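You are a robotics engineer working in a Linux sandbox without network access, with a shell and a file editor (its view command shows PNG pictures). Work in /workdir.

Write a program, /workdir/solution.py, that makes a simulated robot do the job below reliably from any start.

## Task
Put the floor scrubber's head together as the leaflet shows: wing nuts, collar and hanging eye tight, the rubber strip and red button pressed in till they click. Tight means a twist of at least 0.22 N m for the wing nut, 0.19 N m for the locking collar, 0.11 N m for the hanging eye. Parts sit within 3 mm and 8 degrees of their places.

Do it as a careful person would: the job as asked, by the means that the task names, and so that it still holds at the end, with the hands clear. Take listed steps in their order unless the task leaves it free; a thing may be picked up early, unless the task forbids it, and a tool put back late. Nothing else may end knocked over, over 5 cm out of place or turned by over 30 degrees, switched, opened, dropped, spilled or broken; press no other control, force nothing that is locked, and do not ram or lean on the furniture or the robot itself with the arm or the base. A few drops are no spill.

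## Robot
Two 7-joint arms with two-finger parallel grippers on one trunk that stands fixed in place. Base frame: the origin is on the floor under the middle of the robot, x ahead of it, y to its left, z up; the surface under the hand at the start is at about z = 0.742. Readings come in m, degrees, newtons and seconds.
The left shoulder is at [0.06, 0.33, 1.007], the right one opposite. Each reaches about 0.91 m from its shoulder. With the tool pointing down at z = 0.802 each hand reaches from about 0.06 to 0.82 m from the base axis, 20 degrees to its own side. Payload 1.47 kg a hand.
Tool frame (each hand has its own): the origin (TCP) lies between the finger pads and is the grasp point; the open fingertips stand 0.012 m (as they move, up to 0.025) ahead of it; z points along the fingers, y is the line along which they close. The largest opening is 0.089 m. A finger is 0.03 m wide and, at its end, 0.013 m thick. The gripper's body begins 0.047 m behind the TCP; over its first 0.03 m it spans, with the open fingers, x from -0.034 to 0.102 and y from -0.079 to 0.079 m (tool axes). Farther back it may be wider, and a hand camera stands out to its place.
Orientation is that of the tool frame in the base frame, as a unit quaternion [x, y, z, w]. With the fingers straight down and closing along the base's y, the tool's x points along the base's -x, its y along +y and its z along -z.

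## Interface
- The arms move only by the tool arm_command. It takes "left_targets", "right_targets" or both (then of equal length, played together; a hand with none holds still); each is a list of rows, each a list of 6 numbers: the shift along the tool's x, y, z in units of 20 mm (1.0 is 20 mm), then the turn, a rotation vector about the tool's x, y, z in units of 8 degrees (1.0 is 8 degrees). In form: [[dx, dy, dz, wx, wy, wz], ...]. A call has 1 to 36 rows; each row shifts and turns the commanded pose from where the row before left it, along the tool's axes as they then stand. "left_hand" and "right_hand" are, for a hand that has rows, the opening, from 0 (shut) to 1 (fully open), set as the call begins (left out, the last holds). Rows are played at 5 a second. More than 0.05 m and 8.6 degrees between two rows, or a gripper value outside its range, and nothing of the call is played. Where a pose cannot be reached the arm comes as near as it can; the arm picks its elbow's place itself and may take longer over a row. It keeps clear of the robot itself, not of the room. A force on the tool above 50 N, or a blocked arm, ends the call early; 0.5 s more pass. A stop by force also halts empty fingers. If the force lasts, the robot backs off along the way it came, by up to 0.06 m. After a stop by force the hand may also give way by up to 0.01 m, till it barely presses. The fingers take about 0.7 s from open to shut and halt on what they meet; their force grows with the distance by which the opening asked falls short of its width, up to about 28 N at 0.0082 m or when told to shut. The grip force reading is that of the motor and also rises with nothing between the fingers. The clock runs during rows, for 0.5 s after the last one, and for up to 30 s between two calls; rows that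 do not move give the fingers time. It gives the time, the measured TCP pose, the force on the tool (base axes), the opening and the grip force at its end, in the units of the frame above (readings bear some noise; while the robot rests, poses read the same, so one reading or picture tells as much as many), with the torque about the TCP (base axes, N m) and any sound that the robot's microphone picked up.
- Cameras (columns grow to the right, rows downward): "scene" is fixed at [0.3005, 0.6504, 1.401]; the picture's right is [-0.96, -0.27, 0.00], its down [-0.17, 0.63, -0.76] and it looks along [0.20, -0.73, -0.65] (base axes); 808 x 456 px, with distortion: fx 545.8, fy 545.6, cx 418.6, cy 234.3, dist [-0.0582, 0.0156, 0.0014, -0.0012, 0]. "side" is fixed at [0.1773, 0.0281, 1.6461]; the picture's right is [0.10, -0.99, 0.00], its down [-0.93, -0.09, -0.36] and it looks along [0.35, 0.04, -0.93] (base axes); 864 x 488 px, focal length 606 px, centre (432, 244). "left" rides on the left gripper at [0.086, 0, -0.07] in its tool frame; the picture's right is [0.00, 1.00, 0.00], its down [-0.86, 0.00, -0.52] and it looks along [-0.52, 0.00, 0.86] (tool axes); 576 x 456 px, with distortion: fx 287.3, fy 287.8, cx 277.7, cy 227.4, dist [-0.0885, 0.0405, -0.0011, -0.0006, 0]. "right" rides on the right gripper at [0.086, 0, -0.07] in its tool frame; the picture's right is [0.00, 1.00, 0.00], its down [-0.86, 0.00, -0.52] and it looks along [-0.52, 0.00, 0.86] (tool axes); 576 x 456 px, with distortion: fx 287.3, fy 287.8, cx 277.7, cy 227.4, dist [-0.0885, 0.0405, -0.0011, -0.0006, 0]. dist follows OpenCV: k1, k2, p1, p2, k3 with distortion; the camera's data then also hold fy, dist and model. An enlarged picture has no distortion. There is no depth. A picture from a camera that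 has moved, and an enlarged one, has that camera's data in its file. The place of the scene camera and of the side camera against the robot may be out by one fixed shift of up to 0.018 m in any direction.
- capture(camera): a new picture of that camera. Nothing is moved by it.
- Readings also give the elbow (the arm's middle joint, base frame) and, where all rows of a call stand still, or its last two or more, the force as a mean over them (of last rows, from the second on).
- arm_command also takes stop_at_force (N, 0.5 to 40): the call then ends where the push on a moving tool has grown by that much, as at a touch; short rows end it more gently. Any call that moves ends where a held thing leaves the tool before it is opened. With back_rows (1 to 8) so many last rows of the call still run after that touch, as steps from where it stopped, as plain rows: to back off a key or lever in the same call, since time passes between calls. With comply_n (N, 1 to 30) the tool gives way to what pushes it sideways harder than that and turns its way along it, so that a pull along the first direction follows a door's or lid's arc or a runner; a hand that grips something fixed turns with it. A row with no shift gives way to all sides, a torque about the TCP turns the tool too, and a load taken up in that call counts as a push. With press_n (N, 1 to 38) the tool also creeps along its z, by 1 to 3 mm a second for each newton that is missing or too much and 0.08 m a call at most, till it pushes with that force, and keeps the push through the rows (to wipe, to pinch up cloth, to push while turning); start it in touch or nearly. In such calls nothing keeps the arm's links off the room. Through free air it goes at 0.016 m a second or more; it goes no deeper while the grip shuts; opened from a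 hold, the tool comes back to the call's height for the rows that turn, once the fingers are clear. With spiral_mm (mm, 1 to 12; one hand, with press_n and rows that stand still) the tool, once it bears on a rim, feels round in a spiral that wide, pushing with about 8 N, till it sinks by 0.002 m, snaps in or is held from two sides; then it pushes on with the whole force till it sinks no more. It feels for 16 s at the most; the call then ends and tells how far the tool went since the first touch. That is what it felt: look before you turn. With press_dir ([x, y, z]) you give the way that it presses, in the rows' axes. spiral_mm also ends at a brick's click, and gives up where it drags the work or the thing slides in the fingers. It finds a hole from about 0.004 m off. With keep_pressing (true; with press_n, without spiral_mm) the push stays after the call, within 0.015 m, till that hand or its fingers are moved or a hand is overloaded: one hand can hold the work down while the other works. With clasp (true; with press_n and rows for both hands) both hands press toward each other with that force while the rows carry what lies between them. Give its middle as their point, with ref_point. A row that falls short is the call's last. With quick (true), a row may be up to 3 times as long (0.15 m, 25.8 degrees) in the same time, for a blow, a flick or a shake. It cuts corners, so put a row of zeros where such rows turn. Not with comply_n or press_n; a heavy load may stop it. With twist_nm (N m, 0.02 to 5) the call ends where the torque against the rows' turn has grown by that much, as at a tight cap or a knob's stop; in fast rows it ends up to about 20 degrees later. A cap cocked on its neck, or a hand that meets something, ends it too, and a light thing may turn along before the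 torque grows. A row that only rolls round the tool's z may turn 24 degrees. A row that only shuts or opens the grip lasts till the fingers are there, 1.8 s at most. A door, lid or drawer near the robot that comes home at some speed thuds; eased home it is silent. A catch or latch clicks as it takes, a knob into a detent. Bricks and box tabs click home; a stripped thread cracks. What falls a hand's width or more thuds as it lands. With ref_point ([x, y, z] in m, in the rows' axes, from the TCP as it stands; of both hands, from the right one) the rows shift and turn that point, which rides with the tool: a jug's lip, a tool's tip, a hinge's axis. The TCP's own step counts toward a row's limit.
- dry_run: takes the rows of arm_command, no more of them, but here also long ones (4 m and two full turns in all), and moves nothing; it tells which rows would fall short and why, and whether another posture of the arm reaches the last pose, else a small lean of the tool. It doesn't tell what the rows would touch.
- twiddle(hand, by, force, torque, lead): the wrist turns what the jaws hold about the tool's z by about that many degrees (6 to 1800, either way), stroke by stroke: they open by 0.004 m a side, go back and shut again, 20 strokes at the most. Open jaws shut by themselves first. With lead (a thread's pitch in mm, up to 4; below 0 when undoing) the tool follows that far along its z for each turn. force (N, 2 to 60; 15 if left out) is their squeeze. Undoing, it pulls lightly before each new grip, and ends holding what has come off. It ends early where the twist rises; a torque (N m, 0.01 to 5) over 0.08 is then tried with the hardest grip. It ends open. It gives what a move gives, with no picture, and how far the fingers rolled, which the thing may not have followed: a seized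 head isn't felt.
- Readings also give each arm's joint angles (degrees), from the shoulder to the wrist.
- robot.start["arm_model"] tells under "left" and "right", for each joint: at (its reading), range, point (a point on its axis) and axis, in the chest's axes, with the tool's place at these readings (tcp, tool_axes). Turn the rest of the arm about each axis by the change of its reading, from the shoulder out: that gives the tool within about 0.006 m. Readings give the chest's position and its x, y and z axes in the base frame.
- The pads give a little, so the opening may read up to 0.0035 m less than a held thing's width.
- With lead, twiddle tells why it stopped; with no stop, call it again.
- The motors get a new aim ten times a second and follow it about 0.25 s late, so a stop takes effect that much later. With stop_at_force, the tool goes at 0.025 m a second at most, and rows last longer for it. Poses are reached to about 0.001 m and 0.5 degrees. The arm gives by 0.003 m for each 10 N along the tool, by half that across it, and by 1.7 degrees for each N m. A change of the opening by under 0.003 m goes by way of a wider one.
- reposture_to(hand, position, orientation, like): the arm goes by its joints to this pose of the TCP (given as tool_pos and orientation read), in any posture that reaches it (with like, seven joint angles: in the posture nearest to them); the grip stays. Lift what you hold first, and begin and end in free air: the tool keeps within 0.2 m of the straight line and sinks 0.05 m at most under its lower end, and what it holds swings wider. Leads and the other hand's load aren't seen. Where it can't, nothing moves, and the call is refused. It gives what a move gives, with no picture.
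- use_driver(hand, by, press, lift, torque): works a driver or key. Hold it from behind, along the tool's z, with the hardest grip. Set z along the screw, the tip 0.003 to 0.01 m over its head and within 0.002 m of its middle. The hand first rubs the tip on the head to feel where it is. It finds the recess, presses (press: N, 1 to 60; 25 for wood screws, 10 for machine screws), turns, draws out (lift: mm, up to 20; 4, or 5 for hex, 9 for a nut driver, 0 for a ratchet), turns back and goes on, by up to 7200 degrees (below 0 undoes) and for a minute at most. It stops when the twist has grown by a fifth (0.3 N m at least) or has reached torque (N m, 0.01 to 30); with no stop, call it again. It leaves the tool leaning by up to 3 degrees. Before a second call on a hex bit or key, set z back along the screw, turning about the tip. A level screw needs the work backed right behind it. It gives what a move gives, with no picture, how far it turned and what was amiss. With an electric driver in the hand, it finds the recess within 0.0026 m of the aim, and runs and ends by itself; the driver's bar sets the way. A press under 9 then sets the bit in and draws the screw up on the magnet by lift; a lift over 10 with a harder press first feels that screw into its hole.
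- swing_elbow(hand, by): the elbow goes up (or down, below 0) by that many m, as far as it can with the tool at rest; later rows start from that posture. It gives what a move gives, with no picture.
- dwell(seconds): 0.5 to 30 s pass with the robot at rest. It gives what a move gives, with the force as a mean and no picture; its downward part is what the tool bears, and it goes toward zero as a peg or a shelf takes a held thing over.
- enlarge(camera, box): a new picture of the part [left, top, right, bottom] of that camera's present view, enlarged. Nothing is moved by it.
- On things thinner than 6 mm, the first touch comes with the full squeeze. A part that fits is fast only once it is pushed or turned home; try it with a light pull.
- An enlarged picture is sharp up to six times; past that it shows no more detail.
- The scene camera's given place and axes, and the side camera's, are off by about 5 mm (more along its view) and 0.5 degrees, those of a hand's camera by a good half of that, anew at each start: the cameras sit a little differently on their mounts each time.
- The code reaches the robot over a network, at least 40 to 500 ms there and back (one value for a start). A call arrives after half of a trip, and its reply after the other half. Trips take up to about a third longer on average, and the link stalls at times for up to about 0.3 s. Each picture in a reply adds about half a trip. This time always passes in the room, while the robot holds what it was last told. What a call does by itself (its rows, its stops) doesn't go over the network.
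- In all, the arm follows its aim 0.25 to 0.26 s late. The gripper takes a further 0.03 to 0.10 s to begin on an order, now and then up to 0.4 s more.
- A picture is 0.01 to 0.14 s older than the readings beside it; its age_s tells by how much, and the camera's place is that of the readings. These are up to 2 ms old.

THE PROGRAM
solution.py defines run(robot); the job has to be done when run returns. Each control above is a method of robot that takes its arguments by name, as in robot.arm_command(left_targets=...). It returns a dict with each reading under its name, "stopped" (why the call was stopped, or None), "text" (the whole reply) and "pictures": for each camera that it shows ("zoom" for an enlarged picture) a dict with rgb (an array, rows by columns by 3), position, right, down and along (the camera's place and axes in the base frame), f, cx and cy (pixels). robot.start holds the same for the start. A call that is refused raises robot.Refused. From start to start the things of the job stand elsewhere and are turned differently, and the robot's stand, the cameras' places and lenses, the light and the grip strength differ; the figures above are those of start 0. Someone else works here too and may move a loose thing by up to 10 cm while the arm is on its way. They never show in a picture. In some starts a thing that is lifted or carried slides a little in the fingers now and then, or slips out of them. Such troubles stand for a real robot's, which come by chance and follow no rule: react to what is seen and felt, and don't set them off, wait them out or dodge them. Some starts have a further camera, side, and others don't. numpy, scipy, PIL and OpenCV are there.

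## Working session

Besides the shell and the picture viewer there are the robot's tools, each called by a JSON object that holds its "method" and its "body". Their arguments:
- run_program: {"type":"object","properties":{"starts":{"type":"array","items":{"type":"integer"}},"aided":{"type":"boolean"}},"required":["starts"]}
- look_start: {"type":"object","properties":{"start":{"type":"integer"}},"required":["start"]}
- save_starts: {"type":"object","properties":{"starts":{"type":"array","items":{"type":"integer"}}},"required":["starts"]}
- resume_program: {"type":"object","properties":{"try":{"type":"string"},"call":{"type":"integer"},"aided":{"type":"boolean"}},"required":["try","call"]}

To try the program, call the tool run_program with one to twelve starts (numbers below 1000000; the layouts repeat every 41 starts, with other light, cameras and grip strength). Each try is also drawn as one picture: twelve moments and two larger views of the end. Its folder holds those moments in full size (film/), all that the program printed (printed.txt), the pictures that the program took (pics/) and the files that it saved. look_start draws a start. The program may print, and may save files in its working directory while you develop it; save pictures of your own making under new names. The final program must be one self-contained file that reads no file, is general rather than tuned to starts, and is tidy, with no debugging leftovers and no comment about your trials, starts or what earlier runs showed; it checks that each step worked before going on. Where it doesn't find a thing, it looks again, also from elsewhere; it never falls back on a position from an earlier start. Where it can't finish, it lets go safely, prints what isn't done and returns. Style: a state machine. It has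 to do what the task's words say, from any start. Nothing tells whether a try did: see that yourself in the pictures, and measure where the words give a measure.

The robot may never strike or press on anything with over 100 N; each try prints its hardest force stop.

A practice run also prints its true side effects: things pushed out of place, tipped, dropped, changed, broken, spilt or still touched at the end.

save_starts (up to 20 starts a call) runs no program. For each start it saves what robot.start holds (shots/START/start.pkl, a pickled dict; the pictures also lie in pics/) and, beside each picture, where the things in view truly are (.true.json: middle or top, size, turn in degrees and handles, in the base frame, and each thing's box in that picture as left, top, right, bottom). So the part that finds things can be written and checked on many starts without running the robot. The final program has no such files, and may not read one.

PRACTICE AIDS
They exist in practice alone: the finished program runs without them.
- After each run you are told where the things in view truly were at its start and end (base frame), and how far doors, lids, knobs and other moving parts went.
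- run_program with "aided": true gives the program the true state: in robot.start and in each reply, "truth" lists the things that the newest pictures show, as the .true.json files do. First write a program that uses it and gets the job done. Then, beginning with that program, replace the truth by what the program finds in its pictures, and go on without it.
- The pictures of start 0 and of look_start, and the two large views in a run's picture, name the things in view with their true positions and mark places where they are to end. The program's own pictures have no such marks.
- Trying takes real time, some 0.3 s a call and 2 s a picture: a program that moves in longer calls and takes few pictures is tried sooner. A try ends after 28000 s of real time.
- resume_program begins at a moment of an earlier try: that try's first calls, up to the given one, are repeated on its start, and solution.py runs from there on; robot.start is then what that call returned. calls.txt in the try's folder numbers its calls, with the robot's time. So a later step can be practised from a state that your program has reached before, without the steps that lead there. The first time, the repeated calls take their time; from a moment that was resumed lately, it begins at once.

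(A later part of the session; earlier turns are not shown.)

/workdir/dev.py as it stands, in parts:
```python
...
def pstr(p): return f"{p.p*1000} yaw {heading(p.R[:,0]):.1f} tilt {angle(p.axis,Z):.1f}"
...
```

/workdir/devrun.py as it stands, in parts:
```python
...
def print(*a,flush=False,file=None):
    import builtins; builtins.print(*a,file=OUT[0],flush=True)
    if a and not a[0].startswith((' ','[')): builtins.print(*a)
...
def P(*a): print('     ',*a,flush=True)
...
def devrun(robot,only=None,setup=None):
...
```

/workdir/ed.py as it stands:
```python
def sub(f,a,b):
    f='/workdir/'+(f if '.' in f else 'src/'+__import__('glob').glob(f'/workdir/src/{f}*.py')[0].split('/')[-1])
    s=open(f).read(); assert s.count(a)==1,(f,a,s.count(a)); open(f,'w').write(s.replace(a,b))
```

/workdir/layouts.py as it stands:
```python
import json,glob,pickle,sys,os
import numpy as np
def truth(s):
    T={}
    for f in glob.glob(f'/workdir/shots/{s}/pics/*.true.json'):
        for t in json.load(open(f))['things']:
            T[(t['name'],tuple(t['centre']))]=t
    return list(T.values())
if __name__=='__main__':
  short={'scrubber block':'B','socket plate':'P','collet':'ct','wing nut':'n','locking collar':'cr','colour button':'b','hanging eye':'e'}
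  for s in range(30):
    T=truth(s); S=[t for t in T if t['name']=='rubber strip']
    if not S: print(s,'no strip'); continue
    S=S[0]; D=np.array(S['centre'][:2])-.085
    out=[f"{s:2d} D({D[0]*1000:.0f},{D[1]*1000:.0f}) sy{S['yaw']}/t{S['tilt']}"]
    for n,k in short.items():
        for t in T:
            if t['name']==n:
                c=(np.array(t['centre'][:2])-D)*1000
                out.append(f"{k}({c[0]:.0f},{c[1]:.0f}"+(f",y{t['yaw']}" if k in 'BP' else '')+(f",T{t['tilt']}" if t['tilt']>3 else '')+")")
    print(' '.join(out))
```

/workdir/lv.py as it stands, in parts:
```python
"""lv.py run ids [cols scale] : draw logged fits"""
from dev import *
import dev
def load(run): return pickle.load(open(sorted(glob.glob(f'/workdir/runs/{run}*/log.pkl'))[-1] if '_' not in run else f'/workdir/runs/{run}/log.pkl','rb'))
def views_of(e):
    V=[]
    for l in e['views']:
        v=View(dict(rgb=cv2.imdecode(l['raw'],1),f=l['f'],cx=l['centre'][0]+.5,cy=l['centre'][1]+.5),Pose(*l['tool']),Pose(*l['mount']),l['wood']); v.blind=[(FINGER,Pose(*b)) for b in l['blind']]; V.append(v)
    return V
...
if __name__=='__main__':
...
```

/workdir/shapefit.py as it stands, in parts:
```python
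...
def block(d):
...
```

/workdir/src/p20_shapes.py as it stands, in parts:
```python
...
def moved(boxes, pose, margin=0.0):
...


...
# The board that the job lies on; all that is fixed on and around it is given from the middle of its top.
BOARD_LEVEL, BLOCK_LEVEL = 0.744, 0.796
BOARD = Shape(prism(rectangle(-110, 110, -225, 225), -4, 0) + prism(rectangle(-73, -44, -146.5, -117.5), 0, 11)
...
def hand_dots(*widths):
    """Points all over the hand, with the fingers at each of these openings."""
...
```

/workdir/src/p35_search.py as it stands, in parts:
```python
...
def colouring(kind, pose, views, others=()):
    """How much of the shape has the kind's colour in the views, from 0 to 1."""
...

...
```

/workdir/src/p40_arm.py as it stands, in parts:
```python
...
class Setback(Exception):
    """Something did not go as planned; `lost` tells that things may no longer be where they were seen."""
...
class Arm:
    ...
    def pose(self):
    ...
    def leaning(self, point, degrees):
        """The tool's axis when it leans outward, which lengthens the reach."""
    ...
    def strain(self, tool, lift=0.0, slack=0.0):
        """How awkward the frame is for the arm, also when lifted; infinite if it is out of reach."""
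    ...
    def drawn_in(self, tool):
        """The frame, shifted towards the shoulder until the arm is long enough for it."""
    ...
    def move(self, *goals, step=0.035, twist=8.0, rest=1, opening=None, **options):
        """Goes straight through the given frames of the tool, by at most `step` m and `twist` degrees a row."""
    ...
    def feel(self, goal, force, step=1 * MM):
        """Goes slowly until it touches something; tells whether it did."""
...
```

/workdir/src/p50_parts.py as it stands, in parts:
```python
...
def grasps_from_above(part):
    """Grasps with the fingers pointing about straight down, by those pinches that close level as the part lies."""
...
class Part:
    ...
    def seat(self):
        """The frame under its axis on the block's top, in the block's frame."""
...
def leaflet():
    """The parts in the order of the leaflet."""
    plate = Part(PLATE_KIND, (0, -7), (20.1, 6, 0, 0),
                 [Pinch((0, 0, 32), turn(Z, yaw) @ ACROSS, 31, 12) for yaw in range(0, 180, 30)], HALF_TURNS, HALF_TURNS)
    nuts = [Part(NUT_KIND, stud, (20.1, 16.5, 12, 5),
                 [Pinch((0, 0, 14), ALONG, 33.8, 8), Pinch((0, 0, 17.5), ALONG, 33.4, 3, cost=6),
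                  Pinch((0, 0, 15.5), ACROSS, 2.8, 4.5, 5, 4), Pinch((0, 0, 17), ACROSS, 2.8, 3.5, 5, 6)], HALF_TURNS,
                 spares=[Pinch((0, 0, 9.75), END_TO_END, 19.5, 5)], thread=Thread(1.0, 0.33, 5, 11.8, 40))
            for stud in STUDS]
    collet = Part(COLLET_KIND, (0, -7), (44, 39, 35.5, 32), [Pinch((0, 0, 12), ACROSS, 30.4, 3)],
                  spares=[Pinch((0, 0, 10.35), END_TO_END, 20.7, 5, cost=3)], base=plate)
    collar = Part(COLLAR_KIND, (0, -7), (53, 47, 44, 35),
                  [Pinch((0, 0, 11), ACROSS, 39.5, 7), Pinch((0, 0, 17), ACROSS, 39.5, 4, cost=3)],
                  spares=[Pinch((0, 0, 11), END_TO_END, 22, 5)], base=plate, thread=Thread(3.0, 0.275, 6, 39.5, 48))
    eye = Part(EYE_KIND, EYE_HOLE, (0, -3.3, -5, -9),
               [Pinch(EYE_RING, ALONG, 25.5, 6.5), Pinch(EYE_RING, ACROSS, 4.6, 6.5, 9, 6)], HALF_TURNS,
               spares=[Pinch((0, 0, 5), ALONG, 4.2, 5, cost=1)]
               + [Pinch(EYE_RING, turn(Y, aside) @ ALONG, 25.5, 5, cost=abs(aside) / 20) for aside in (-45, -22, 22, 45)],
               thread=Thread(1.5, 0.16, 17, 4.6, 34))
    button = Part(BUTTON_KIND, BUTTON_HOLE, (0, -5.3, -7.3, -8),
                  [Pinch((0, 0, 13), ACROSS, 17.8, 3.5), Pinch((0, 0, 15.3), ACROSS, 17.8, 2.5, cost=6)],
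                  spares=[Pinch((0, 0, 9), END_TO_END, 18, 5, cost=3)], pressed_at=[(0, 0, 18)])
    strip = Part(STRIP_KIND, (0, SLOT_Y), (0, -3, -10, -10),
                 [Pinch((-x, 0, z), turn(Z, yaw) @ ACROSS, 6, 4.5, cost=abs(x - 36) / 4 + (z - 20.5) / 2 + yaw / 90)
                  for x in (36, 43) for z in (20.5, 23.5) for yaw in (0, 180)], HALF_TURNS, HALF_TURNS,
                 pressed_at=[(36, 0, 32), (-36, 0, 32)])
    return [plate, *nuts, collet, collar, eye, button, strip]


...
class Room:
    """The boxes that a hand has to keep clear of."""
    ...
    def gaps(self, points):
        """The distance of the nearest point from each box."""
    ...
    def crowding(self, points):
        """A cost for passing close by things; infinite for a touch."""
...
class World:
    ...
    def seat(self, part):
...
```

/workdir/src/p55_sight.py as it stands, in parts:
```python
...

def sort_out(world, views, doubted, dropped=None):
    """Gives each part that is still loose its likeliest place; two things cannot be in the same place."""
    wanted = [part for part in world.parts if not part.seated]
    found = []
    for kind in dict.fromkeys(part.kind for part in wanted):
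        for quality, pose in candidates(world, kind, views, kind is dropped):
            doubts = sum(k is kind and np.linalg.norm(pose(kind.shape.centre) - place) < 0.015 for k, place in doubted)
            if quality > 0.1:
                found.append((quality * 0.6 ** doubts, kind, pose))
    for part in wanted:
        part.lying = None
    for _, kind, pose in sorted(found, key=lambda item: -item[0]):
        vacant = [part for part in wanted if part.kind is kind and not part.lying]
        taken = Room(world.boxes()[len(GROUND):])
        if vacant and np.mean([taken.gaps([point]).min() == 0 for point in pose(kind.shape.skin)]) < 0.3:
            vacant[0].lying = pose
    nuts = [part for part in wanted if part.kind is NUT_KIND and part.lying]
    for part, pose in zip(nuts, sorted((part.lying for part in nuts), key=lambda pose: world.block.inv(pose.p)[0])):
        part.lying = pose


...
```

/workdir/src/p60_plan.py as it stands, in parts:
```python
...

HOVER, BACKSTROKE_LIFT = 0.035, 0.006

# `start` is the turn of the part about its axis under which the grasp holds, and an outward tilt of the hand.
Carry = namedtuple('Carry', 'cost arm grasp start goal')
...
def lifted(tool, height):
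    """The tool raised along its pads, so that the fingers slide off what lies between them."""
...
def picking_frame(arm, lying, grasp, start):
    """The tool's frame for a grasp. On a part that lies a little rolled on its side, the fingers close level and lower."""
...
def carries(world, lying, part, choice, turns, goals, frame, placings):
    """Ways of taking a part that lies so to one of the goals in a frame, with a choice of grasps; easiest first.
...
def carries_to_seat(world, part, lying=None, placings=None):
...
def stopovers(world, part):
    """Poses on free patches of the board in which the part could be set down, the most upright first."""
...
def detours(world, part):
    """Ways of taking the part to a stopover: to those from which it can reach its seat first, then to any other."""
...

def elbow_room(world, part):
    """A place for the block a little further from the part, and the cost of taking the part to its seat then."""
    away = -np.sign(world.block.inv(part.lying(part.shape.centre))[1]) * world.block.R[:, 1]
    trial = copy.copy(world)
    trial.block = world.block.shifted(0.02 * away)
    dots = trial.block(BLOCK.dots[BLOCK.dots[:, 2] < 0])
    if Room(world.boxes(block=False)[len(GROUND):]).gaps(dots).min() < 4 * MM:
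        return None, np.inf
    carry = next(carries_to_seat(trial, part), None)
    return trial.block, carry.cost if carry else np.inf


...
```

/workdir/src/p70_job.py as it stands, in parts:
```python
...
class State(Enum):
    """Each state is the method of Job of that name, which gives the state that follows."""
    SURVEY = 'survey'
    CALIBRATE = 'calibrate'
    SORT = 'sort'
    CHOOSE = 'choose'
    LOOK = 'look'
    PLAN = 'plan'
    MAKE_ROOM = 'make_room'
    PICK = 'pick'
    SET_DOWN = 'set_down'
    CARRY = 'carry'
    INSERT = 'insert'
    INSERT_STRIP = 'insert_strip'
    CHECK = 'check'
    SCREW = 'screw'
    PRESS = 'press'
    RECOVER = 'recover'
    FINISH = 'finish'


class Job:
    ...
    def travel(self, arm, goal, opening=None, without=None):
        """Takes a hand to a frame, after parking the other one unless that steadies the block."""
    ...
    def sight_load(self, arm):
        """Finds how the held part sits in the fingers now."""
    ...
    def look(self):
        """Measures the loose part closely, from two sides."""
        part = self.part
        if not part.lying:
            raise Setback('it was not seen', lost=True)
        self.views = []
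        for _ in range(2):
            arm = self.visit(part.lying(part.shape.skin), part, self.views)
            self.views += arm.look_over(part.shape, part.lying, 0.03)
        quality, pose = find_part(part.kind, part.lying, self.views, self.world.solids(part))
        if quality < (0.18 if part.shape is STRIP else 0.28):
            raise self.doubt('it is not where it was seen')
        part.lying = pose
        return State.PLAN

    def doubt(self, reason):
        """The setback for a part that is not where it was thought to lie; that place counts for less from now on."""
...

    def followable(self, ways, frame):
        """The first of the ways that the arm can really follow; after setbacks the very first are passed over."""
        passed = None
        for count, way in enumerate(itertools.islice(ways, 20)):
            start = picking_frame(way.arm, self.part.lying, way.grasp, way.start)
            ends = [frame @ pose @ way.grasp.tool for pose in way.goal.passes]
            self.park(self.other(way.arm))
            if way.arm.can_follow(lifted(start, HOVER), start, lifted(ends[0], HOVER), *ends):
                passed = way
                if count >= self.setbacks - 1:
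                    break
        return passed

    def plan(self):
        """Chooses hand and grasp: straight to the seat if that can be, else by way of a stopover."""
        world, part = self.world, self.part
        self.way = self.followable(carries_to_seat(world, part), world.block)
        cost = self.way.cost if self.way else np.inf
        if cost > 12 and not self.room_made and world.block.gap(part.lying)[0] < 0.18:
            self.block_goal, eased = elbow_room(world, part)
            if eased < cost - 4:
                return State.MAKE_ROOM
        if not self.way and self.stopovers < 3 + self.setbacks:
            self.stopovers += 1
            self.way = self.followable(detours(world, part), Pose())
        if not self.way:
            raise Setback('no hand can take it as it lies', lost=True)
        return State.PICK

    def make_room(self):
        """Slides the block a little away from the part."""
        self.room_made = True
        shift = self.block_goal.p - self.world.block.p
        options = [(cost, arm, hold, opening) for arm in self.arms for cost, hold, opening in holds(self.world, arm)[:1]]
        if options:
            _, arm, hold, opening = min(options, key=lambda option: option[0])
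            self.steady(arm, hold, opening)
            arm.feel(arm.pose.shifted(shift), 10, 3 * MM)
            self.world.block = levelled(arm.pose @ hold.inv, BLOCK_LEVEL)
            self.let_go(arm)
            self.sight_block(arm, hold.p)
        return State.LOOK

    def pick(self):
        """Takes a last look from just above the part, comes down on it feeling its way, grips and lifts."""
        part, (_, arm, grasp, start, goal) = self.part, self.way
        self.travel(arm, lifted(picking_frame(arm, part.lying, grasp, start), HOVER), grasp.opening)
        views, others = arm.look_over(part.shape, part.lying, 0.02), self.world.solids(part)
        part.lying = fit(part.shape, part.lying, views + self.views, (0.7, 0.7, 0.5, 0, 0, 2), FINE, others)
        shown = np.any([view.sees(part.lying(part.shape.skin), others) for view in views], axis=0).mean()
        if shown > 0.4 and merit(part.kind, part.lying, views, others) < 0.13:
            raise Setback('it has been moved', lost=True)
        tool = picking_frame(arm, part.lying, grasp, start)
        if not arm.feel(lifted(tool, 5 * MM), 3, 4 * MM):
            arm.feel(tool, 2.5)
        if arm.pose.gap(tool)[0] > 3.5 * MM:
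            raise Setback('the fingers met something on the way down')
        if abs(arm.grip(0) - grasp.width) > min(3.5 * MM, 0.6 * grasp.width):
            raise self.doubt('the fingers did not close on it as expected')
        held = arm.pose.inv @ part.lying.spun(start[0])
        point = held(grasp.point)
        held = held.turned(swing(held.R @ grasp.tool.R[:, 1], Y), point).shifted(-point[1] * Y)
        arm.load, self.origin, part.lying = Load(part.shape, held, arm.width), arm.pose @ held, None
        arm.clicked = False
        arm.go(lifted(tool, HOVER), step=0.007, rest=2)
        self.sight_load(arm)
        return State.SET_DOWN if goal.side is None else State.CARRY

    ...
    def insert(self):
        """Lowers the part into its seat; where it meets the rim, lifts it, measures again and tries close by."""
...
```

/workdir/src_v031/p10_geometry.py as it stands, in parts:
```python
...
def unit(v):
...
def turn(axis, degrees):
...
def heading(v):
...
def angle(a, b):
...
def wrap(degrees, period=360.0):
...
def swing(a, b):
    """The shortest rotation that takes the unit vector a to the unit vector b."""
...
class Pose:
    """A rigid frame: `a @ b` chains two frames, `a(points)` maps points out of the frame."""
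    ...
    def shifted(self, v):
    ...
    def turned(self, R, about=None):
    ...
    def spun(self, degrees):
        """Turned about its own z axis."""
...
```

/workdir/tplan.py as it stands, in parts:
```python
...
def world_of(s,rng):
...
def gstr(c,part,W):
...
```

```bash
cd /workdir && cat > /tmp/e2.py <<'E'
import sys; sys.path.insert(0,'/workdir')
from ed import sub
sub('p60','''def elbow_room(world, part):''','''def nudges(world, part):
    """Ways of sliding a loose part inward to more room with shut fingers: (cost, arm, start, shift), easiest first."""
    boxes, hand = world.boxes(without=part), hand_dots(0.0)
    room, things, itself = Room(boxes), Room(boxes[len(GROUND):]), Room(moved(part.shape.boxes, part.lying, NUDGE_GAP))
    middle, dots = part.lying(part.shape.centre), part.lying(part.shape.dots)
    foot, options = part.lying(part.shape.corners)[:, 2].min(), []
    for yaw, level in itertools.product(range(0, 360, 20), (TABLE_LEVEL, BOARD_LEVEL) if foot < BOARD_LEVEL + 0.02 else ()):
        way = turn(Z, yaw)[:, 0]
        before, after = (np.abs(world.board.inv(middle + share * NUDGE * way)[:2]) for share in (0, 1))
        ends = [np.maximum(dots + share * NUDGE * way, [-1, -1, level]) for share in (0.5, 1)]
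        if np.any(after > np.maximum(before + 3 * MM, [0.085, 0.2])) or room.gaps(np.concatenate(ends)).min() == 0:
            continue
        cramped = max(0.02 - things.gaps(ends[1]).min(), 0) / (3 * MM) + max(level - foot, 0) / MM + 30 * after[1]
        for arm, quarter, lean in itertools.product(world.arms, range(0, 360, 90), (0, 10)):
            start = Pose(middle, swing(-Z, arm.leaning(middle, lean)) @ turn(Z, yaw + quarter) @ DOWNWARD)
            start = start.shifted((level + 1.2 * MM - start(hand)[:, 2].min()) * Z)
            cost = cramped + arm.strain(start, HOVER) + lean / 3
            if cost < np.inf:
                start = start.shifted(-way * (part.shape.radius + 0.04))
                while itself.gaps(start(hand) + 2 * MM * way).min() > 0 and (middle - start.p) @ way > 0:
                    start = start.shifted(2 * MM * way)
                shift = (NUDGE + NUDGE_GAP) * way
                cost += max(room.crowding(start(hand) + share * shift) for share in (0, 0.5, 1))
                options.append((cost + arm.strain(start.shifted(shift), HOVER), arm, start, shift))
    return sorted((option for option in options if option[0] < np.inf), key=lambda option: option[0])


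def elbow_room(world, part):''')
sub('p60','''HOVER, BACKSTROKE_LIFT = 0.035, 0.006
''','''HOVER, BACKSTROKE_LIFT = 0.035, 0.006
NUDGE, NUDGE_GAP = 0.025, 0.005
''')
sub('p20','''BOARD_LEVEL, BLOCK_LEVEL = 0.744, 0.796''','''TABLE_LEVEL, BOARD_LEVEL, BLOCK_LEVEL = 0.740, 0.744, 0.796''')
sub('p70','''    MAKE_ROOM = 'make_room'
''','''    MAKE_ROOM = 'make_room'
    NUDGE = 'nudge'
''')
sub('p70','''        if quality < (0.18 if part.shape is STRIP else 0.28):
            raise self.doubt('it is not where it was seen')
''','''        if quality < {STRIP: 0.18, PLATE: 0.28}.get(part.shape, 0.35) - 0.008 * self.setbacks:
            if doubts(self.doubted, part.kind, pose) and colouring(part.kind, pose, self.views) > 0.2 and self.may_move():
                part.lying = pose
                return State.NUDGE
            raise self.doubt('it is not where it was seen')
''')
sub('p70','''    def followable(self, ways, frame):''','''    def may_move(self):
        """Counts one more move of the part to a better place, and tells whether that is still within bounds."""
        self.stopovers += 1
        return self.stopovers <= 3 + self.setbacks

    def followable(self, ways, frame):''')
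sub('p70','''        if not self.way and self.stopovers < 3 + self.setbacks:
            self.stopovers += 1
            self.way = self.followable(detours(world, part), Pose())
        if not self.way:
            raise Setback('no hand can take it as it lies', lost=True)
        return State.PICK
''','''        if not self.way:
            if not self.may_move():
                raise Setback('it cannot be brought into a better position', lost=True)
            self.way = self.followable(detours(world, part), Pose())
        return State.PICK if self.way else State.NUDGE

    def nudge(self):
        """Slides the part a little way with shut fingers, since it cannot be taken or made out as it lies."""
        ways = nudges(self.world, self.part)
        if not ways:
            raise Setback('no hand can get at it as it lies', lost=True)
        _, arm, start, shift = ways[min(self.setbacks // 2, len(ways) - 1)]
        self.travel(arm, lifted(start, HOVER), 0.0)
        if not arm.feel(start, 3, 4 * MM):
            arm.feel(start.shifted(shift), 6, 3 * MM)
            self.part.lying = self.part.lying.shifted((arm.pose.p - start.p - NUDGE_GAP * unit(shift)) * [1, 1, 0])
        back = arm.pose.shifted(3 * MM * (Z - unit(shift)))
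        arm.move(back, lifted(back, HOVER), step=0.008)
        return State.LOOK
''')
sub('p70','''            raise Setback('it has been moved', lost=True)
''','''            raise self.doubt('it has been moved')
''')
sub('p70','''        if not arm.feel(lifted(tool, 5 * MM), 3, 4 * MM):
            arm.feel(tool, 2.5)
        if arm.pose.gap(tool)[0] > 3.5 * MM:
''','''        spare = tool(hand_dots(round(grasp.width, 3)))[:, 2].min() - part.lying(part.shape.corners)[:, 2].min()
        flat = angle(part.lying.axis, Z) > 45 and spare < 2 * MM
        if not arm.feel(lifted(tool, 5 * MM), 3, 4 * MM):
            arm.feel(lifted(tool, -spare - 1 * MM) if flat else tool, 2.5)
        if arm.pose.gap(tool)[0] > 3.5 * MM:
''')
sub('p55','''def sort_out(world''','''def doubts(doubted, kind, pose):
    """How often a thing of this kind was sought in vain at that pose."""
    return sum(k is kind and np.linalg.norm(pose(kind.shape.centre) - place) < 0.018 for k, place in doubted)


def sort_out(world''')
sub('p55','''            doubts = sum(k is kind and np.linalg.norm(pose(kind.shape.centre) - place) < 0.015 for k, place in doubted)
''','')
sub('p55','''0.6 ** doubts,''','''0.6 ** doubts(doubted, kind, pose),''')
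E
python /tmp/e2.py; cat > /tmp/t21.py <<'E'
import sys; sys.path.insert(0,'/workdir')
from tplan import *
from lv import load
rng=np.random.default_rng(0)
for s,idx,ids in ((27,5,(62,64,66,74)),(17,5,(69,71,73,75)),(29,2,(29,32,35))):
  W=world_of(s,rng); L=load('031_start%d'%s)
  for p in W.parts[:idx]: p.lying=None; p.seated=p.seat.spun(0 if p.shape is PLATE else 53)@Pose(p.home*Z)
  n=W.parts[idx]
  for i in ids:
    W.block=[Pose(p,R) for k,p,R in L[i]['others'] if k=='BLOCK'][0]
    n.lying=Pose(*L[i]['pose']); t0=time.time()
    c=next(carries_to_seat(W,n),None); print(s,i,'direct',c and gstr(c,n,W))
    for d in itertools.islice(detours(W,n),2):
        T=picking_frame(d.arm,n.lying,d.grasp,d.start)
        print('   detour',gstr(d,n,W),'w%.1f'%(d.grasp.width*1000),d.grasp.point*1000,'closing',d.grasp.tool.R[:,1],'lean %.0f'%angle(T.axis,-Z),'low %.1f'%(T(hand_dots(.03))[:,2].min()*1000),pstr(d.goal.pose),'%.1f'%(time.time()-t0))
    t0=time.time(); N=nudges(W,n); print('   nudges',len(N),[(round(c,1),a.side,sh*1000,(st.p-n.lying(n.shape.centre))*1000) for c,a,st,sh in N[:2]],'%.1f'%(time.time()-t0))
E
python /tmp/t21.py
```

```text
27 62 direct None
   detour r15/l-97/u-12 w25.5 [ 0.   0.  23.5] closing [ 0.93 -0.   -0.37] lean 0 low 745.2 [517.86  55.   751.58] yaw -90.0 tilt 98.7 12.8
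   detour r15/l-97/u-12 w25.5 [ 0.   0.  23.5] closing [ 0.93 -0.   -0.37] lean 0 low 745.2 [512.63  67.63 751.58] yaw -45.0 tilt 98.7 21.4
   nudges 3 [(np.float64(20.9), 'right', array([ 5.21, 29.54,  0.  ]), array([ -6.98, -39.56,  22.56])), (np.float64(21.6), 'right', array([ 5.21, 29.54,  0.  ]), array([ -6.98, -39.56,  22.56]))] 0.7
27 64 direct None
   nudges 0 [] 0.6
27 66 direct r1
   detour r1 w25.5 [ 0.   0.  23.5] closing [-1.  0.  0.] lean 10 low 756.4 [500.  55. 744.] yaw 90.0 tilt 0.0 0.3
   detour r1/l4 w25.5 [ 0.   0.  23.5] closing [-1.  0.  0.] lean 9 low 758.9 [500.  55. 744.] yaw 90.0 tilt 0.0 0.3
   nudges 38 [(np.float64(12.7), 'right', array([-22.98,  19.28,   0.  ]), array([ 30.77, -25.82,   7.79])), (np.float64(12.9), 'right', array([-15.  ,  25.98,   0.  ]), array([ 19.09, -33.06,   7.79]))] 1.2
27 74 direct None
   nudges 0 [] 0.0
17 69 direct None
   nudges 2 [(np.float64(21.5), 'left', array([30.,  0.,  0.]), array([-36.17,   0.  ,  24.51])), (np.float64(22.5), 'right', array([30.,  0.,  0.]), array([-36.17,   0.  ,  24.51]))] 0.5
17 71 direct None
   nudges 4 [(np.float64(14.7), 'left', array([30.,  0.,  0.]), array([-36.17,   0.  ,  24.44])), (np.float64(15.7), 'right', array([30.,  0.,  0.]), array([-36.17,   0.  ,  24.44]))] 0.4
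17 73 direct None
   nudges 9 [(np.float64(17.6), 'right', array([30.,  0.,  0.]), array([-36.17,   0.  ,  24.75])), (np.float64(17.7), 'left', array([30.,  0.,  0.]), array([-34.17,   0.  ,  27.12]))] 0.4
17 75 direct None
   nudges 4 [(np.float64(18.1), 'left', array([30.,  0.,  0.]), array([-34.17,   0.  ,  24.53])), (np.float64(18.1), 'right', array([30.,  0.,  0.]), array([-34.17,   0.  ,  24.53]))] 0.1
29 29 direct None
   detour r31/l-90/u12 w19.5 [0.   0.   9.75] closing [-0. -0.  1.] lean 33 low 741.8 [559.67  65.   750.94] yaw -90.0 tilt 97.4 24.1
   detour r22/l-90/u12 w19.5 [0.   0.   9.75] closing [-0. -0.  1.] lean 16 low 742.2 [559.67 125.   750.94] yaw -90.0 tilt 97.4 34.1
   nudges 0 [] 0.2
29 32 direct None
   detour r10/l-90/u12 w19.5 [0.   0.   9.75] closing [ 0.  0. -1.] lean 0 low 747.4 [559.67  65.   750.94] yaw -90.0 tilt 97.4 13.7
   detour r11/l90/u-12 w19.5 [0.   0.   9.75] closing [-0. -0.  1.] lean 0 low 747.4 [559.67  65.   750.94] yaw -90.0 tilt 97.4 13.7
   nudges 0 [] 0.0
29 35 direct None
   detour r9/l96/u9 w33.8 [ 0.  0. 14.] closing [-1.  0.  0.] lean 0 low 745.2 [559.67  65.   750.94] yaw -90.0 tilt 97.4 20.0
   detour r9/l96/u5 w33.8 [ 0.  0. 14.] closing [-1.  0.  0.] lean 0 low 745.2 [559.67  65.   750.94] yaw -90.0 tilt 97.4 20.0
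   nudges 0 [] 0.6
```

```bash
cd /workdir && cat > /tmp/t22.py <<'E'
import sys; sys.path.insert(0,'/workdir')
from tplan import *
from lv import load
rng=np.random.default_rng(0)
for s,idx,ids in ((27,5,(64,)),(17,5,(69,73)),(29,2,(29,32,35))):
  W=world_of(s,rng); L=load('031_start%d'%s)
  for p in W.parts[:idx]: p.lying=None; p.seated=p.seat.spun(0 if p.shape is PLATE else 53)@Pose(p.home*Z)
  n=W.parts[idx]
  for i in ids:
    W.block=[Pose(p,R) for k,p,R in L[i]['others'] if k=='BLOCK'][0]
    n.lying=Pose(*L[i]['pose']); print(s,i,'on board',W.board.inv(n.lying(n.shape.centre))*1000,'block',W.board.inv(W.block.p)*1000,[(p.name,W.board.inv(p.lying.p)[:2]*1000) for p in W.parts if p.lying and p is not n])
    G=grasps_from_above(n); B=W.boxes(without=n); room=Room(B); import collections
    C=collections.Counter()
    for g in G:
        T=picking_frame(W.arms[1],n.lying,g,(0,0)); gaps=room.gaps(T(hand_dots(round(g.width,3),round(g.opening,3))))
        C[(round(g.width*1000,1),tuple(np.flatnonzero(gaps<.0004).tolist()))]+=1
    print(len(G),sorted(C.items()))
E
python /tmp/t22.py
```

```text
27 64 on board [ -33.14 -204.78    4.71] block [ 17.13 -36.23  52.  ] [('red button', array([-47.,  46.])), ('rubber strip', array([85., 85.]))]
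452 [((25.5, (0, 1, 5)), 83), ((25.5, (0, 1, 5, 7, 23, 26)), 1), ((25.5, (0, 1, 5, 7, 23, 26, 30)), 1), ((25.5, (0, 1, 5, 11)), 12), ((25.5, (0, 1, 5, 19)), 4), ((25.5, (0, 1, 5, 23)), 55), ((25.5, (0, 1, 5, 23, 25)), 1), ((25.5, (0, 1, 5, 23, 25, 26)), 2), ((25.5, (0, 1, 5, 23, 25, 26, 30, 31)), 3), ((25.5, (0, 1, 5, 23, 25, 26, 31)), 1), ((25.5, (0, 1, 5, 23, 26)), 11), ((25.5, (0, 1, 5, 23, 26, 27)), 3), ((25.5, (0, 1, 5, 23, 26, 27, 31)), 2), ((25.5, (0, 1, 5, 23, 26, 27, 31, 33, 34)), 2), ((25.5, (0, 1, 5, 23, 26, 27, 31, 34)), 2), ((25.5, (0, 1, 5, 23, 26, 27, 32)), 1), ((25.5, (0, 1, 5, 23, 26, 27, 34)), 1), ((25.5, (0, 1, 5, 23, 26, 30)), 2), ((25.5, (0, 1, 5, 23, 26, 30, 31)), 1), ((25.5, (0, 1, 5, 23, 26, 31, 34)), 1), ((25.5, (0, 1, 5, 23, 26, 33, 34)), 1), ((25.5, (0, 1, 5, 23, 26, 34)), 1), ((25.5, (0, 1, 5, 23, 30, 31)), 1), ((25.5, (1, 5)), 75), ((25.5, (1, 5, 11)), 3), ((25.5, (1, 5, 23)), 71), ((25.5, (1, 5, 23, 25, 31)), 1), ((25.5, (1, 5, 23, 26, 27)), 1), ((25.5, (1, 5, 23, 26, 27, 31)), 1), ((25.5, (1, 5, 23, 26, 27, 32)), 2), ((25.5, (1, 5, 26)), 3), ((25.5, (1, 5, 26, 31)), 2), ((25.5, (1, 5, 26, 34)), 1), ((25.5, (5,)), 58), ((25.5, (5, 23)), 41), ((25.5, (5, 23, 26, 27, 34)), 1)]
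17 69 on board [ -87.87 -240.22    0.95] block [29.4  -4.14 52.  ] [('red button', array([-107., -189.])), ('rubber strip', array([85., 85.]))]
454 [((4.2, (15,)), 2), ((25.5, (0, 1, 3)), 141), ((25.5, (0, 1, 3, 5)), 42), ((25.5, (0, 1, 3, 5, 15)), 2), ((25.5, (0, 1, 3, 5, 23)), 2), ((25.5, (0, 1, 3, 11)), 2), ((25.5, (0, 1, 3, 15)), 134), ((25.5, (0, 1, 3, 15, 18)), 13), ((25.5, (0, 1, 3, 15, 20, 21)), 2), ((25.5, (0, 1, 3, 15, 21)), 10), ((25.5, (0, 1, 3, 23)), 2), ((25.5, (0, 1, 15)), 1), ((25.5, (0, 1, 15, 16)), 1), ((25.5, (1, 3)), 71), ((25.5, (1, 3, 5)), 1), ((25.5, (1, 3, 5, 15)), 1), ((25.5, (1, 3, 15)), 24), ((25.5, (1, 3, 15, 18)), 1), ((25.5, (1, 15)), 1), ((25.5, (1, 15, 16)), 1)]
17 73 on board [ -71.94 -240.35    0.71] block [29.85 -3.65 52.  ] [('red button', array([-107., -189.])), ('rubber strip', array([85., 85.]))]
452 [((25.5, (0, 1, 3)), 122), ((25.5, (0, 1, 3, 5)), 95), ((25.5, (0, 1, 3, 5, 15)), 11), ((25.5, (0, 1, 3, 5, 15, 21)), 2), ((25.5, (0, 1, 3, 11)), 2), ((25.5, (0, 1, 3, 15)), 69), ((25.5, (0, 1, 3, 15, 16)), 13), ((25.5, (0, 1, 3, 15, 16, 17)), 8), ((25.5, (0, 1, 3, 15, 16, 17, 18)), 5), ((25.5, (0, 1, 3, 15, 18)), 11), ((25.5, (0, 1, 3, 15, 21)), 2), ((25.5, (0, 1, 5)), 7), ((25.5, (0, 1, 5, 16)), 1), ((25.5, (0, 1, 5, 23)), 4), ((25.5, (1, 3)), 57), ((25.5, (1, 3, 5)), 17), ((25.5, (1, 3, 5, 15)), 5), ((25.5, (1, 3, 15)), 15), ((25.5, (1, 3, 15, 16)), 1), ((25.5, (1, 3, 15, 16, 17)), 1), ((25.5, (1, 5)), 3), ((25.5, (1, 5, 16)), 1)]
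29 29 on board [ -76.13 -242.65    1.48] block [17.65 44.13 52.  ] [('collet', array([ 62., 234.])), ('locking collar', array([-82., -11.])), ('hanging eye', array([  15., -144.])), ('red button', array([ -35., -157.])), ('rubber strip', array([85., 85.]))]
420 [((19.5, ()), 3), ((19.5, (0, 1)), 6), ((19.5, (0, 1, 3)), 16), ((19.5, (0, 1, 3, 5)), 8), ((19.5, (0, 1, 3, 15)), 16), ((19.5, (0, 1, 3, 15, 16)), 1), ((19.5, (0, 1, 3, 15, 16, 17, 18)), 1), ((19.5, (0, 1, 5)), 8), ((19.5, (0, 3, 15)), 8), ((19.5, (0, 3, 15, 16)), 10), ((19.5, (0, 3, 15, 16, 17)), 4), ((19.5, (0, 3, 15, 16, 17, 18)), 6), ((19.5, (1, 3)), 16), ((19.5, (1, 3, 15)), 16), ((19.5, (1, 15, 16)), 1), ((19.5, (1, 15, 16, 17)), 1), ((19.5, (3,)), 5), ((19.5, (3, 15)), 9), ((19.5, (3, 15, 16)), 2), ((19.5, (3, 15, 16, 17)), 2), ((19.5, (15,)), 1), ((33.4, (0, 1, 3)), 32), ((33.4, (0, 1, 3, 5)), 16), ((33.4, (0, 3)), 58), ((33.4, (0, 3, 11)), 8), ((33.4, (1, 3)), 8), ((33.4, (3,)), 18), ((33.8, (0, 1, 3)), 38), ((33.8, (0, 1, 3, 5)), 22), ((33.8, (0, 3)), 46), ((33.8, (0, 3, 11)), 8), ((33.8, (1, 3)), 10), ((33.8, (3,)), 16)]
29 32 on board [ -64.94 -216.45    6.06] block [17.76 44.16 52.  ] [('collet', array([ 62., 234.])), ('locking collar', array([-82., -11.])), ('hanging eye', array([  15., -144.])), ('red button', array([ -35., -157.])), ('rubber strip', array([85., 85.]))]
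140 [((19.5, ()), 16), ((19.5, (0, 1)), 4), ((19.5, (0, 1, 5)), 25), ((19.5, (0, 1, 5, 19)), 5), ((19.5, (0, 1, 19)), 2), ((19.5, (1, 5)), 32), ((19.5, (1, 5, 19)), 2), ((19.5, (5,)), 54)]
29 35 on board [-20.9  -94.08   5.48] block [17.73 44.09 52.  ] [('collet', array([ 62., 234.])), ('locking collar', array([-82., -11.])), ('hanging eye', array([  15., -144.])), ('red button', array([ -35., -157.])), ('rubber strip', array([85., 85.]))]
420 [((19.5, (0, 1, 29)), 24), ((19.5, (0, 1, 29, 32)), 20), ((19.5, (1, 29)), 34), ((19.5, (1, 29, 32)), 6), ((19.5, (29,)), 52), ((19.5, (29, 32)), 4), ((33.4, ()), 4), ((33.4, (0, 1)), 16), ((33.4, (0, 1, 8, 28, 29, 31, 32)), 1), ((33.4, (0, 1, 8, 28, 29, 32)), 8), ((33.4, (0, 1, 29)), 14), ((33.4, (0, 1, 29, 31)), 2), ((33.4, (0, 1, 29, 31, 32)), 7), ((33.4, (0, 1, 29, 32)), 12), ((33.4, (1,)), 4), ((33.4, (1, 8, 28, 29, 31, 32)), 2), ((33.4, (1, 28, 29, 31, 32)), 1), ((33.4, (1, 28, 29, 32)), 1), ((33.4, (1, 29)), 38), ((33.4, (1, 29, 31, 32)), 3), ((33.4, (1, 29, 32)), 5), ((33.4, (28, 29, 32)), 1), ((33.4, (29,)), 21), ((33.8, ()), 14), ((33.8, (0, 1)), 20), ((33.8, (0, 1, 8, 28, 29)), 1), ((33.8, (0, 1, 8, 28, 29, 31, 32)), 1), ((33.8, (0, 1, 8, 28, 29, 32)), 7), ((33.8, (0, 1, 29)), 9), ((33.8, (0, 1, 29, 31)), 2), ((33.8, (0, 1, 29, 31, 32)), 3), ((33.8, (0, 1, 29, 32)), 9), ((33.8, (1,)), 6), ((33.8, (1, 8, 28, 29, 31, 32)), 1), ((33.8, (1, 28, 29, 31, 32)), 2), ((33.8, (1, 28, 29, 32)), 1), ((33.8, (1, 29)), 26), ((33.8, (1, 29, 31, 32)), 3), ((33.8, (1, 29, 32)), 9), ((33.8, (28, 29, 31)), 1), ((33.8, (29,)), 24), ((33.8, (29, 31)), 1)]
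```

```bash
cd /workdir && cat > /tmp/e3.py <<'E'
import sys; sys.path.insert(0,'/workdir')
from ed import sub
sub('p50','Pinch((0, 0, 5), ALONG, 4.2, 5, cost=1)','Pinch((0, 0, 3.5), ALONG, 4.2, 5, cost=-2)')
sub('p60','''    middle, dots = part.lying(part.shape.centre), part.lying(part.shape.dots)
    foot, options = part.lying(part.shape.corners)[:, 2].min(), []
''','''    middle, dots = part.lying(part.shape.centre), part.lying(part.shape.corners)
    foot, options = dots[:, 2].min(), []
''')
sub('p60','''for share in (0.5, 1)]''','''for share in (0.6, 1)]''')
E
python /tmp/e3.py; python /tmp/t21.py | sed 's/np.float64//g; s/array//g; s/  */ /g'
```

```text
27 62 direct None
 detour r4/l-99/u-12 w4.2 [0. 0. 3.5] closing [ 1. -0. 0.] lean 0 low 745.7 [517.86 55. 751.58] yaw -90.0 tilt 98.7 6.7
 detour r6/l99/u12 w4.2 [0. 0. 3.5] closing [-1. 0. 0.] lean 0 low 745.7 [517.86 55. 751.58] yaw -90.0 tilt 98.7 6.7
 nudges 7 [((20.0), 'right', ([ 5.21, 29.54, 0. ]), ([ -6.98, -39.56, 22.56])), ((20.7), 'right', ([ 5.21, 29.54, 0. ]), ([ -6.98, -39.56, 22.56]))] 0.5
27 64 direct None
 detour r4/l-99/u-12 w4.2 [0. 0. 3.5] closing [ 1. -0. 0.] lean 0 low 745.8 [517.86 55. 751.58] yaw -90.0 tilt 98.7 6.6
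 detour r6/l99/u12 w4.2 [0. 0. 3.5] closing [-1. 0. 0.] lean 0 low 745.8 [517.86 55. 751.58] yaw -90.0 tilt 98.7 6.6
 nudges 3 [((19.7), 'right', ([ 5.21, 29.54, 0. ]), ([ -6.98, -39.56, 22.48])), ((20.4), 'right', ([ 5.21, 29.54, 0. ]), ([ -6.98, -39.56, 22.48]))] 0.8
27 66 direct r1
 detour r1 w25.5 [ 0. 0. 23.5] closing [-1. 0. 0.] lean 10 low 756.4 [500. 55. 744.] yaw 90.0 tilt 0.0 0.1
 detour r1/l4 w25.5 [ 0. 0. 23.5] closing [-1. 0. 0.] lean 9 low 758.9 [500. 55. 744.] yaw 90.0 tilt 0.0 0.1
 nudges 38 [((12.2), 'right', ([-22.98, 19.28, 0. ]), ([ 30.77, -25.82, 7.79])), ((13.1), 'right', ([-15. , 25.98, 0. ]), ([ 19.09, -33.06, 7.79]))] 0.9
27 74 direct None
 nudges 0 [] 0.0
17 69 direct None
 detour r10/l84/u12 w4.2 [0. 0. 3.5] closing [-1. 0. 0.] lean 16 low 741.8 [567.86 45. 751.58] yaw -90.0 tilt 98.7 2.7
 detour l10/l-84/u-12 w4.2 [0. 0. 3.5] closing [ 1. -0. 0.] lean 16 low 741.8 [567.86 45. 751.58] yaw -90.0 tilt 98.7 2.7
 nudges 2 [((21.5), 'left', ([30., 0., 0.]), ([-36.17, 0. , 24.51])), ((22.5), 'right', ([30., 0., 0.]), ([-36.17, 0. , 24.51]))] 0.4
17 71 direct None
 detour r12/l83/u12 w4.2 [0. 0. 3.5] closing [-1. 0. 0.] lean 16 low 744.0 [567.86 45. 751.58] yaw -90.0 tilt 98.7 3.2
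 detour r12/l83/u12 w4.2 [0. 0. 3.5] closing [-1. 0. 0.] lean 16 low 741.6 [567.86 45. 751.58] yaw -90.0 tilt 98.7 3.2
 nudges 4 [((14.7), 'left', ([30., 0., 0.]), ([-36.17, 0. , 24.44])), ((15.7), 'right', ([30., 0., 0.]), ([-36.17, 0. , 24.44]))] 0.2
17 73 direct None
 detour r10/l83/u12 w4.2 [0. 0. 3.5] closing [-1. 0. 0.] lean 16 low 743.7 [567.86 45. 751.58] yaw -90.0 tilt 98.7 2.9
 detour r11/l83/u12 w4.2 [0. 0. 3.5] closing [-1. 0. 0.] lean 16 low 741.3 [567.86 45. 751.58] yaw -90.0 tilt 98.7 2.9
 nudges 22 [((17.6), 'right', ([30., 0., 0.]), ([-36.17, 0. , 24.75])), ((17.7), 'left', ([30., 0., 0.]), ([-34.17, 0. , 27.12]))] 0.4
17 75 direct None
 detour r12/l83/u12 w4.2 [0. 0. 3.5] closing [-1. 0. 0.] lean 16 low 743.9 [567.86 45. 751.58] yaw -90.0 tilt 98.7 3.3
 detour l11/l83/u12 w4.2 [0. 0. 3.5] closing [-1. 0. 0.] lean 16 low 743.9 [562.63 57.63 751.58] yaw -45.0 tilt 98.7 5.9
 nudges 8 [((16.4), 'left', ([30., 0., 0.]), ([-36.17, 0. , 20.53])), ((16.4), 'right', ([30., 0., 0.]), ([-36.17, 0. , 20.53]))] 0.3
29 29 direct None
 detour r31/l-90/u12 w19.5 [0. 0. 9.75] closing [-0. -0. 1.] lean 33 low 741.8 [559.67 65. 750.94] yaw -90.0 tilt 97.4 23.7
 detour r22/l-90/u12 w19.5 [0. 0. 9.75] closing [-0. -0. 1.] lean 16 low 742.2 [559.67 125. 750.94] yaw -90.0 tilt 97.4 33.5
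 nudges 4 [((17.8), 'right', ([-5.21, 29.54, 0. ]), ([ 5.34, -30.28, 23.98])), ((25.3), 'left', ([-5.21, 29.54, 0. ]), ([ 4.64, -26.34, 26.06]))] 0.3
29 32 direct None
 detour r10/l-90/u12 w19.5 [0. 0. 9.75] closing [ 0. 0. -1.] lean 0 low 747.4 [559.67 65. 750.94] yaw -90.0 tilt 97.4 13.1
 detour r11/l90/u-12 w19.5 [0. 0. 9.75] closing [-0. -0. 1.] lean 0 low 747.4 [559.67 65. 750.94] yaw -90.0 tilt 97.4 13.1
 nudges 0 [] 0.0
29 35 direct None
 detour r9/l96/u9 w33.8 [ 0. 0. 14.] closing [-1. 0. 0.] lean 0 low 745.2 [559.67 65. 750.94] yaw -90.0 tilt 97.4 18.1
 detour r9/l96/u5 w33.8 [ 0. 0. 14.] closing [-1. 0. 0.] lean 0 low 745.2 [559.67 65. 750.94] yaw -90.0 tilt 97.4 18.1
 nudges 0 [] 0.7
```

```bash
cd /workdir && cat > /tmp/e4.py <<'E'
import sys; sys.path.insert(0,'/workdir')
from ed import sub
sub('p50','''# how far behind the fingertips and towards the camera the point best lies, and how poor a choice it is.
Pinch = namedtuple('Pinch', 'point axes width depth across cost', defaults=(0, 0))''','''# how far behind the fingertips and towards the camera the point best lies, how poor a choice it is,
# and how far from the pads' middle the point may lie.
Pinch = namedtuple('Pinch', 'point axes width depth across cost reach', defaults=(0, 0, 12.5))''')
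sub('p50','''for across in (0, 5, -5, 9, -9, 12.5, -12.5) for depth in {pinch.depth, min(pinch.depth, 5), 2.5}),''','''for across in (0, 5, -5, 9, -9, 12.5, -12.5) if abs(across) <= pinch.reach
                   for depth in {pinch.depth, min(pinch.depth, 5), 2.5}),''')
sub('p50','Pinch((0, 0, 9.75), END_TO_END, 19.5, 5)','Pinch((0, 0, 9.75), END_TO_END, 19.5, 5, reach=0)')
E
python /tmp/e4.py; cat > expn.py <<'E'
"""experiment: repeated picks of a lying nut"""
from devrun import *
import devrun as D
def nut_setup(j,N=12,offset=0):
    NS['MOST_SETBACKS']=100
    st=dict(n=0); pf=NS['picking_frame']; mode={'roll':False}
    def picking(arm,lying,grasp,start):
        return lying.spun(start[0])@grasp.tool if mode['roll'] else pf(arm,lying,grasp,start)
    NS['picking_frame']=picking
    def plan():
        w,p=j.world,j.part; j.setbacks=0
        if st['n']>=N: return State.FINISH
        spots=[s for s in stopovers(w,p)] if angle(p.lying.axis,Z)>60 else []
        if not spots:
            keep=p.lying; p.lying=keep.turned(turn(X,97)); spots=stopovers(w,p); p.lying=keep
        spots=[s for s in spots if angle(s.axis,Z)>60]
        spots=[s for s in spots if abs(wrap(heading(s.R[:,0])+90))<50]
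        up=angle(p.lying.axis,Z)<45; mode['roll']=False
        A=grasps_from_above(p) if not up else []
        v=(st['n']+offset)%5
        tip=lambda G:[g for g in G if abs(g.width-.0338)<1e-4]
        vert=lambda G:[g for g in G if angle((p.lying@g.tool).axis,-Z)<17]
        if up: name,opts='laydown',[(p.grasps,p.alike)]
        elif v==0: name,opts='tip vertical',[(vert(tip(A)),[0])]
        elif v==1: name,opts='tip leaning',[(tip(p.grasps),p.alike)]
        elif v==2: name,opts='axial',[([g for g in A if abs(g.width-.0195)<1e-4],[0])]
        elif v==3: name,opts='tip rolled',[(vert(tip(A)),[0])]; mode['roll']=True
        else: name,opts='tip leaning rolled',[(tip(p.grasps),p.alike)]; mode['roll']=True
        if not up: st['n']+=1
        for choice,turns in opts+[(A,[0])]:
            for pose in spots:
                goals=[Goal(pose.spun(y),[pose.spun(y).shifted(.004*Z)],None) for y in p.alike]
                j.way=j.followable(carries(w,p.lying,p,choice,turns,goals,Pose(),{}),Pose())
                if j.way:
                    print(f'TRIAL {name} roll {np.degrees(np.arcsin(p.lying.R[2,0])):.1f}'); return State.PICK
            name='fallback'; mode['roll']=False
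        return State.NUDGE
    def set_down():
        a=j.way.arm; T=a.pose
        for k in (1,-1,0):
            a.go(a.drawn_in(T.shifted(.06*Z).spun(25*k)),rest=4); P('w %.1f'%(a.width*1000))
        j.sight_load(a); print('HELD')
        return Job.set_down(j)
    def recover():
        last=j.origin or j.part.lying; r=Job.recover(j)
        if j.calibrated and last is not None and not st.get('again'):
            j.part.lying=j.part.lying or last; st['again']=True; return State.LOOK
        st['again']=False; return r
    def look():
        r=Job.look(j); st['again']=False; return r
    j.plan,j.set_down,j.recover,j.look=plan,set_down,recover,look
def go(robot):
    s=int(os.getcwd().split('start')[-1])
    if s in(29,70): devrun(robot,only=[2],setup=lambda j:nut_setup(j,12,s%2*2))
    elif s in(1,5): devrun(robot,only=[1],setup=lambda j:nut_setup(j,12,s))
    else: devrun(robot,only=[5])
E
cat > solution.py <<'E'
import sys; sys.path.insert(0,'/workdir')
from expn import go
def run(robot): go(robot)
E
python -c "import solution"; python tplan.py 0,5,7,8,9,21,27,29 2>&1 | tail -12
```

```text
0 nut:l0[l5] nut:l0[r5] col:l6[r8/l3] eye:r3/u5 str:l5/u-5/tilt
5 nut:l0[l5] nut:r3[r5] col:l3/u5[l7/l3] but:T via r16/l74/u-5->t63 r10/l-8/u-9(21s) str:l6/u-5
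7 pla:l-0 nut:l-0[l5] nut:l7/u9/w3[r6] col:l3/u5[l5] eye:l-0 but:T r22/l-16/u-12 str:l10/u-5
8 pla:l-0 nut:l1/u-5[l5] nut:r2[r7] col:l7/l8[l4] eye:T via l6/l-99->t99 l21/l-42/u-13 but:r5/u-9 str:l6/u-5
9 nut:l5/u5/w3[l5] nut:l0[r5] col:l1[l7/l3] eye:T via l5/l-99/u-12->t99 l22/l-42/u-13 str:l5/u-5/tilt
21 nut:l0[l5] nut:l7/l8[r16/l9] col:r8/l24/u-5[l5] eye:T l20/l-42/u-13 but:l7/l8/u5 str:l10/u-5
27 nut:l3/tilt[l5] nut:r1[r5] col:r2[r5] eye:T via r4/l-99/u-12->t99 l22/l-42/u-13 str:l8/l-8/tilt
29 nut:l1[l5] nut:T r20/l-42/u-12[r6] col:l1[l5] eye:l3/l8 but:r3/u-5 str:l9/u-5
```

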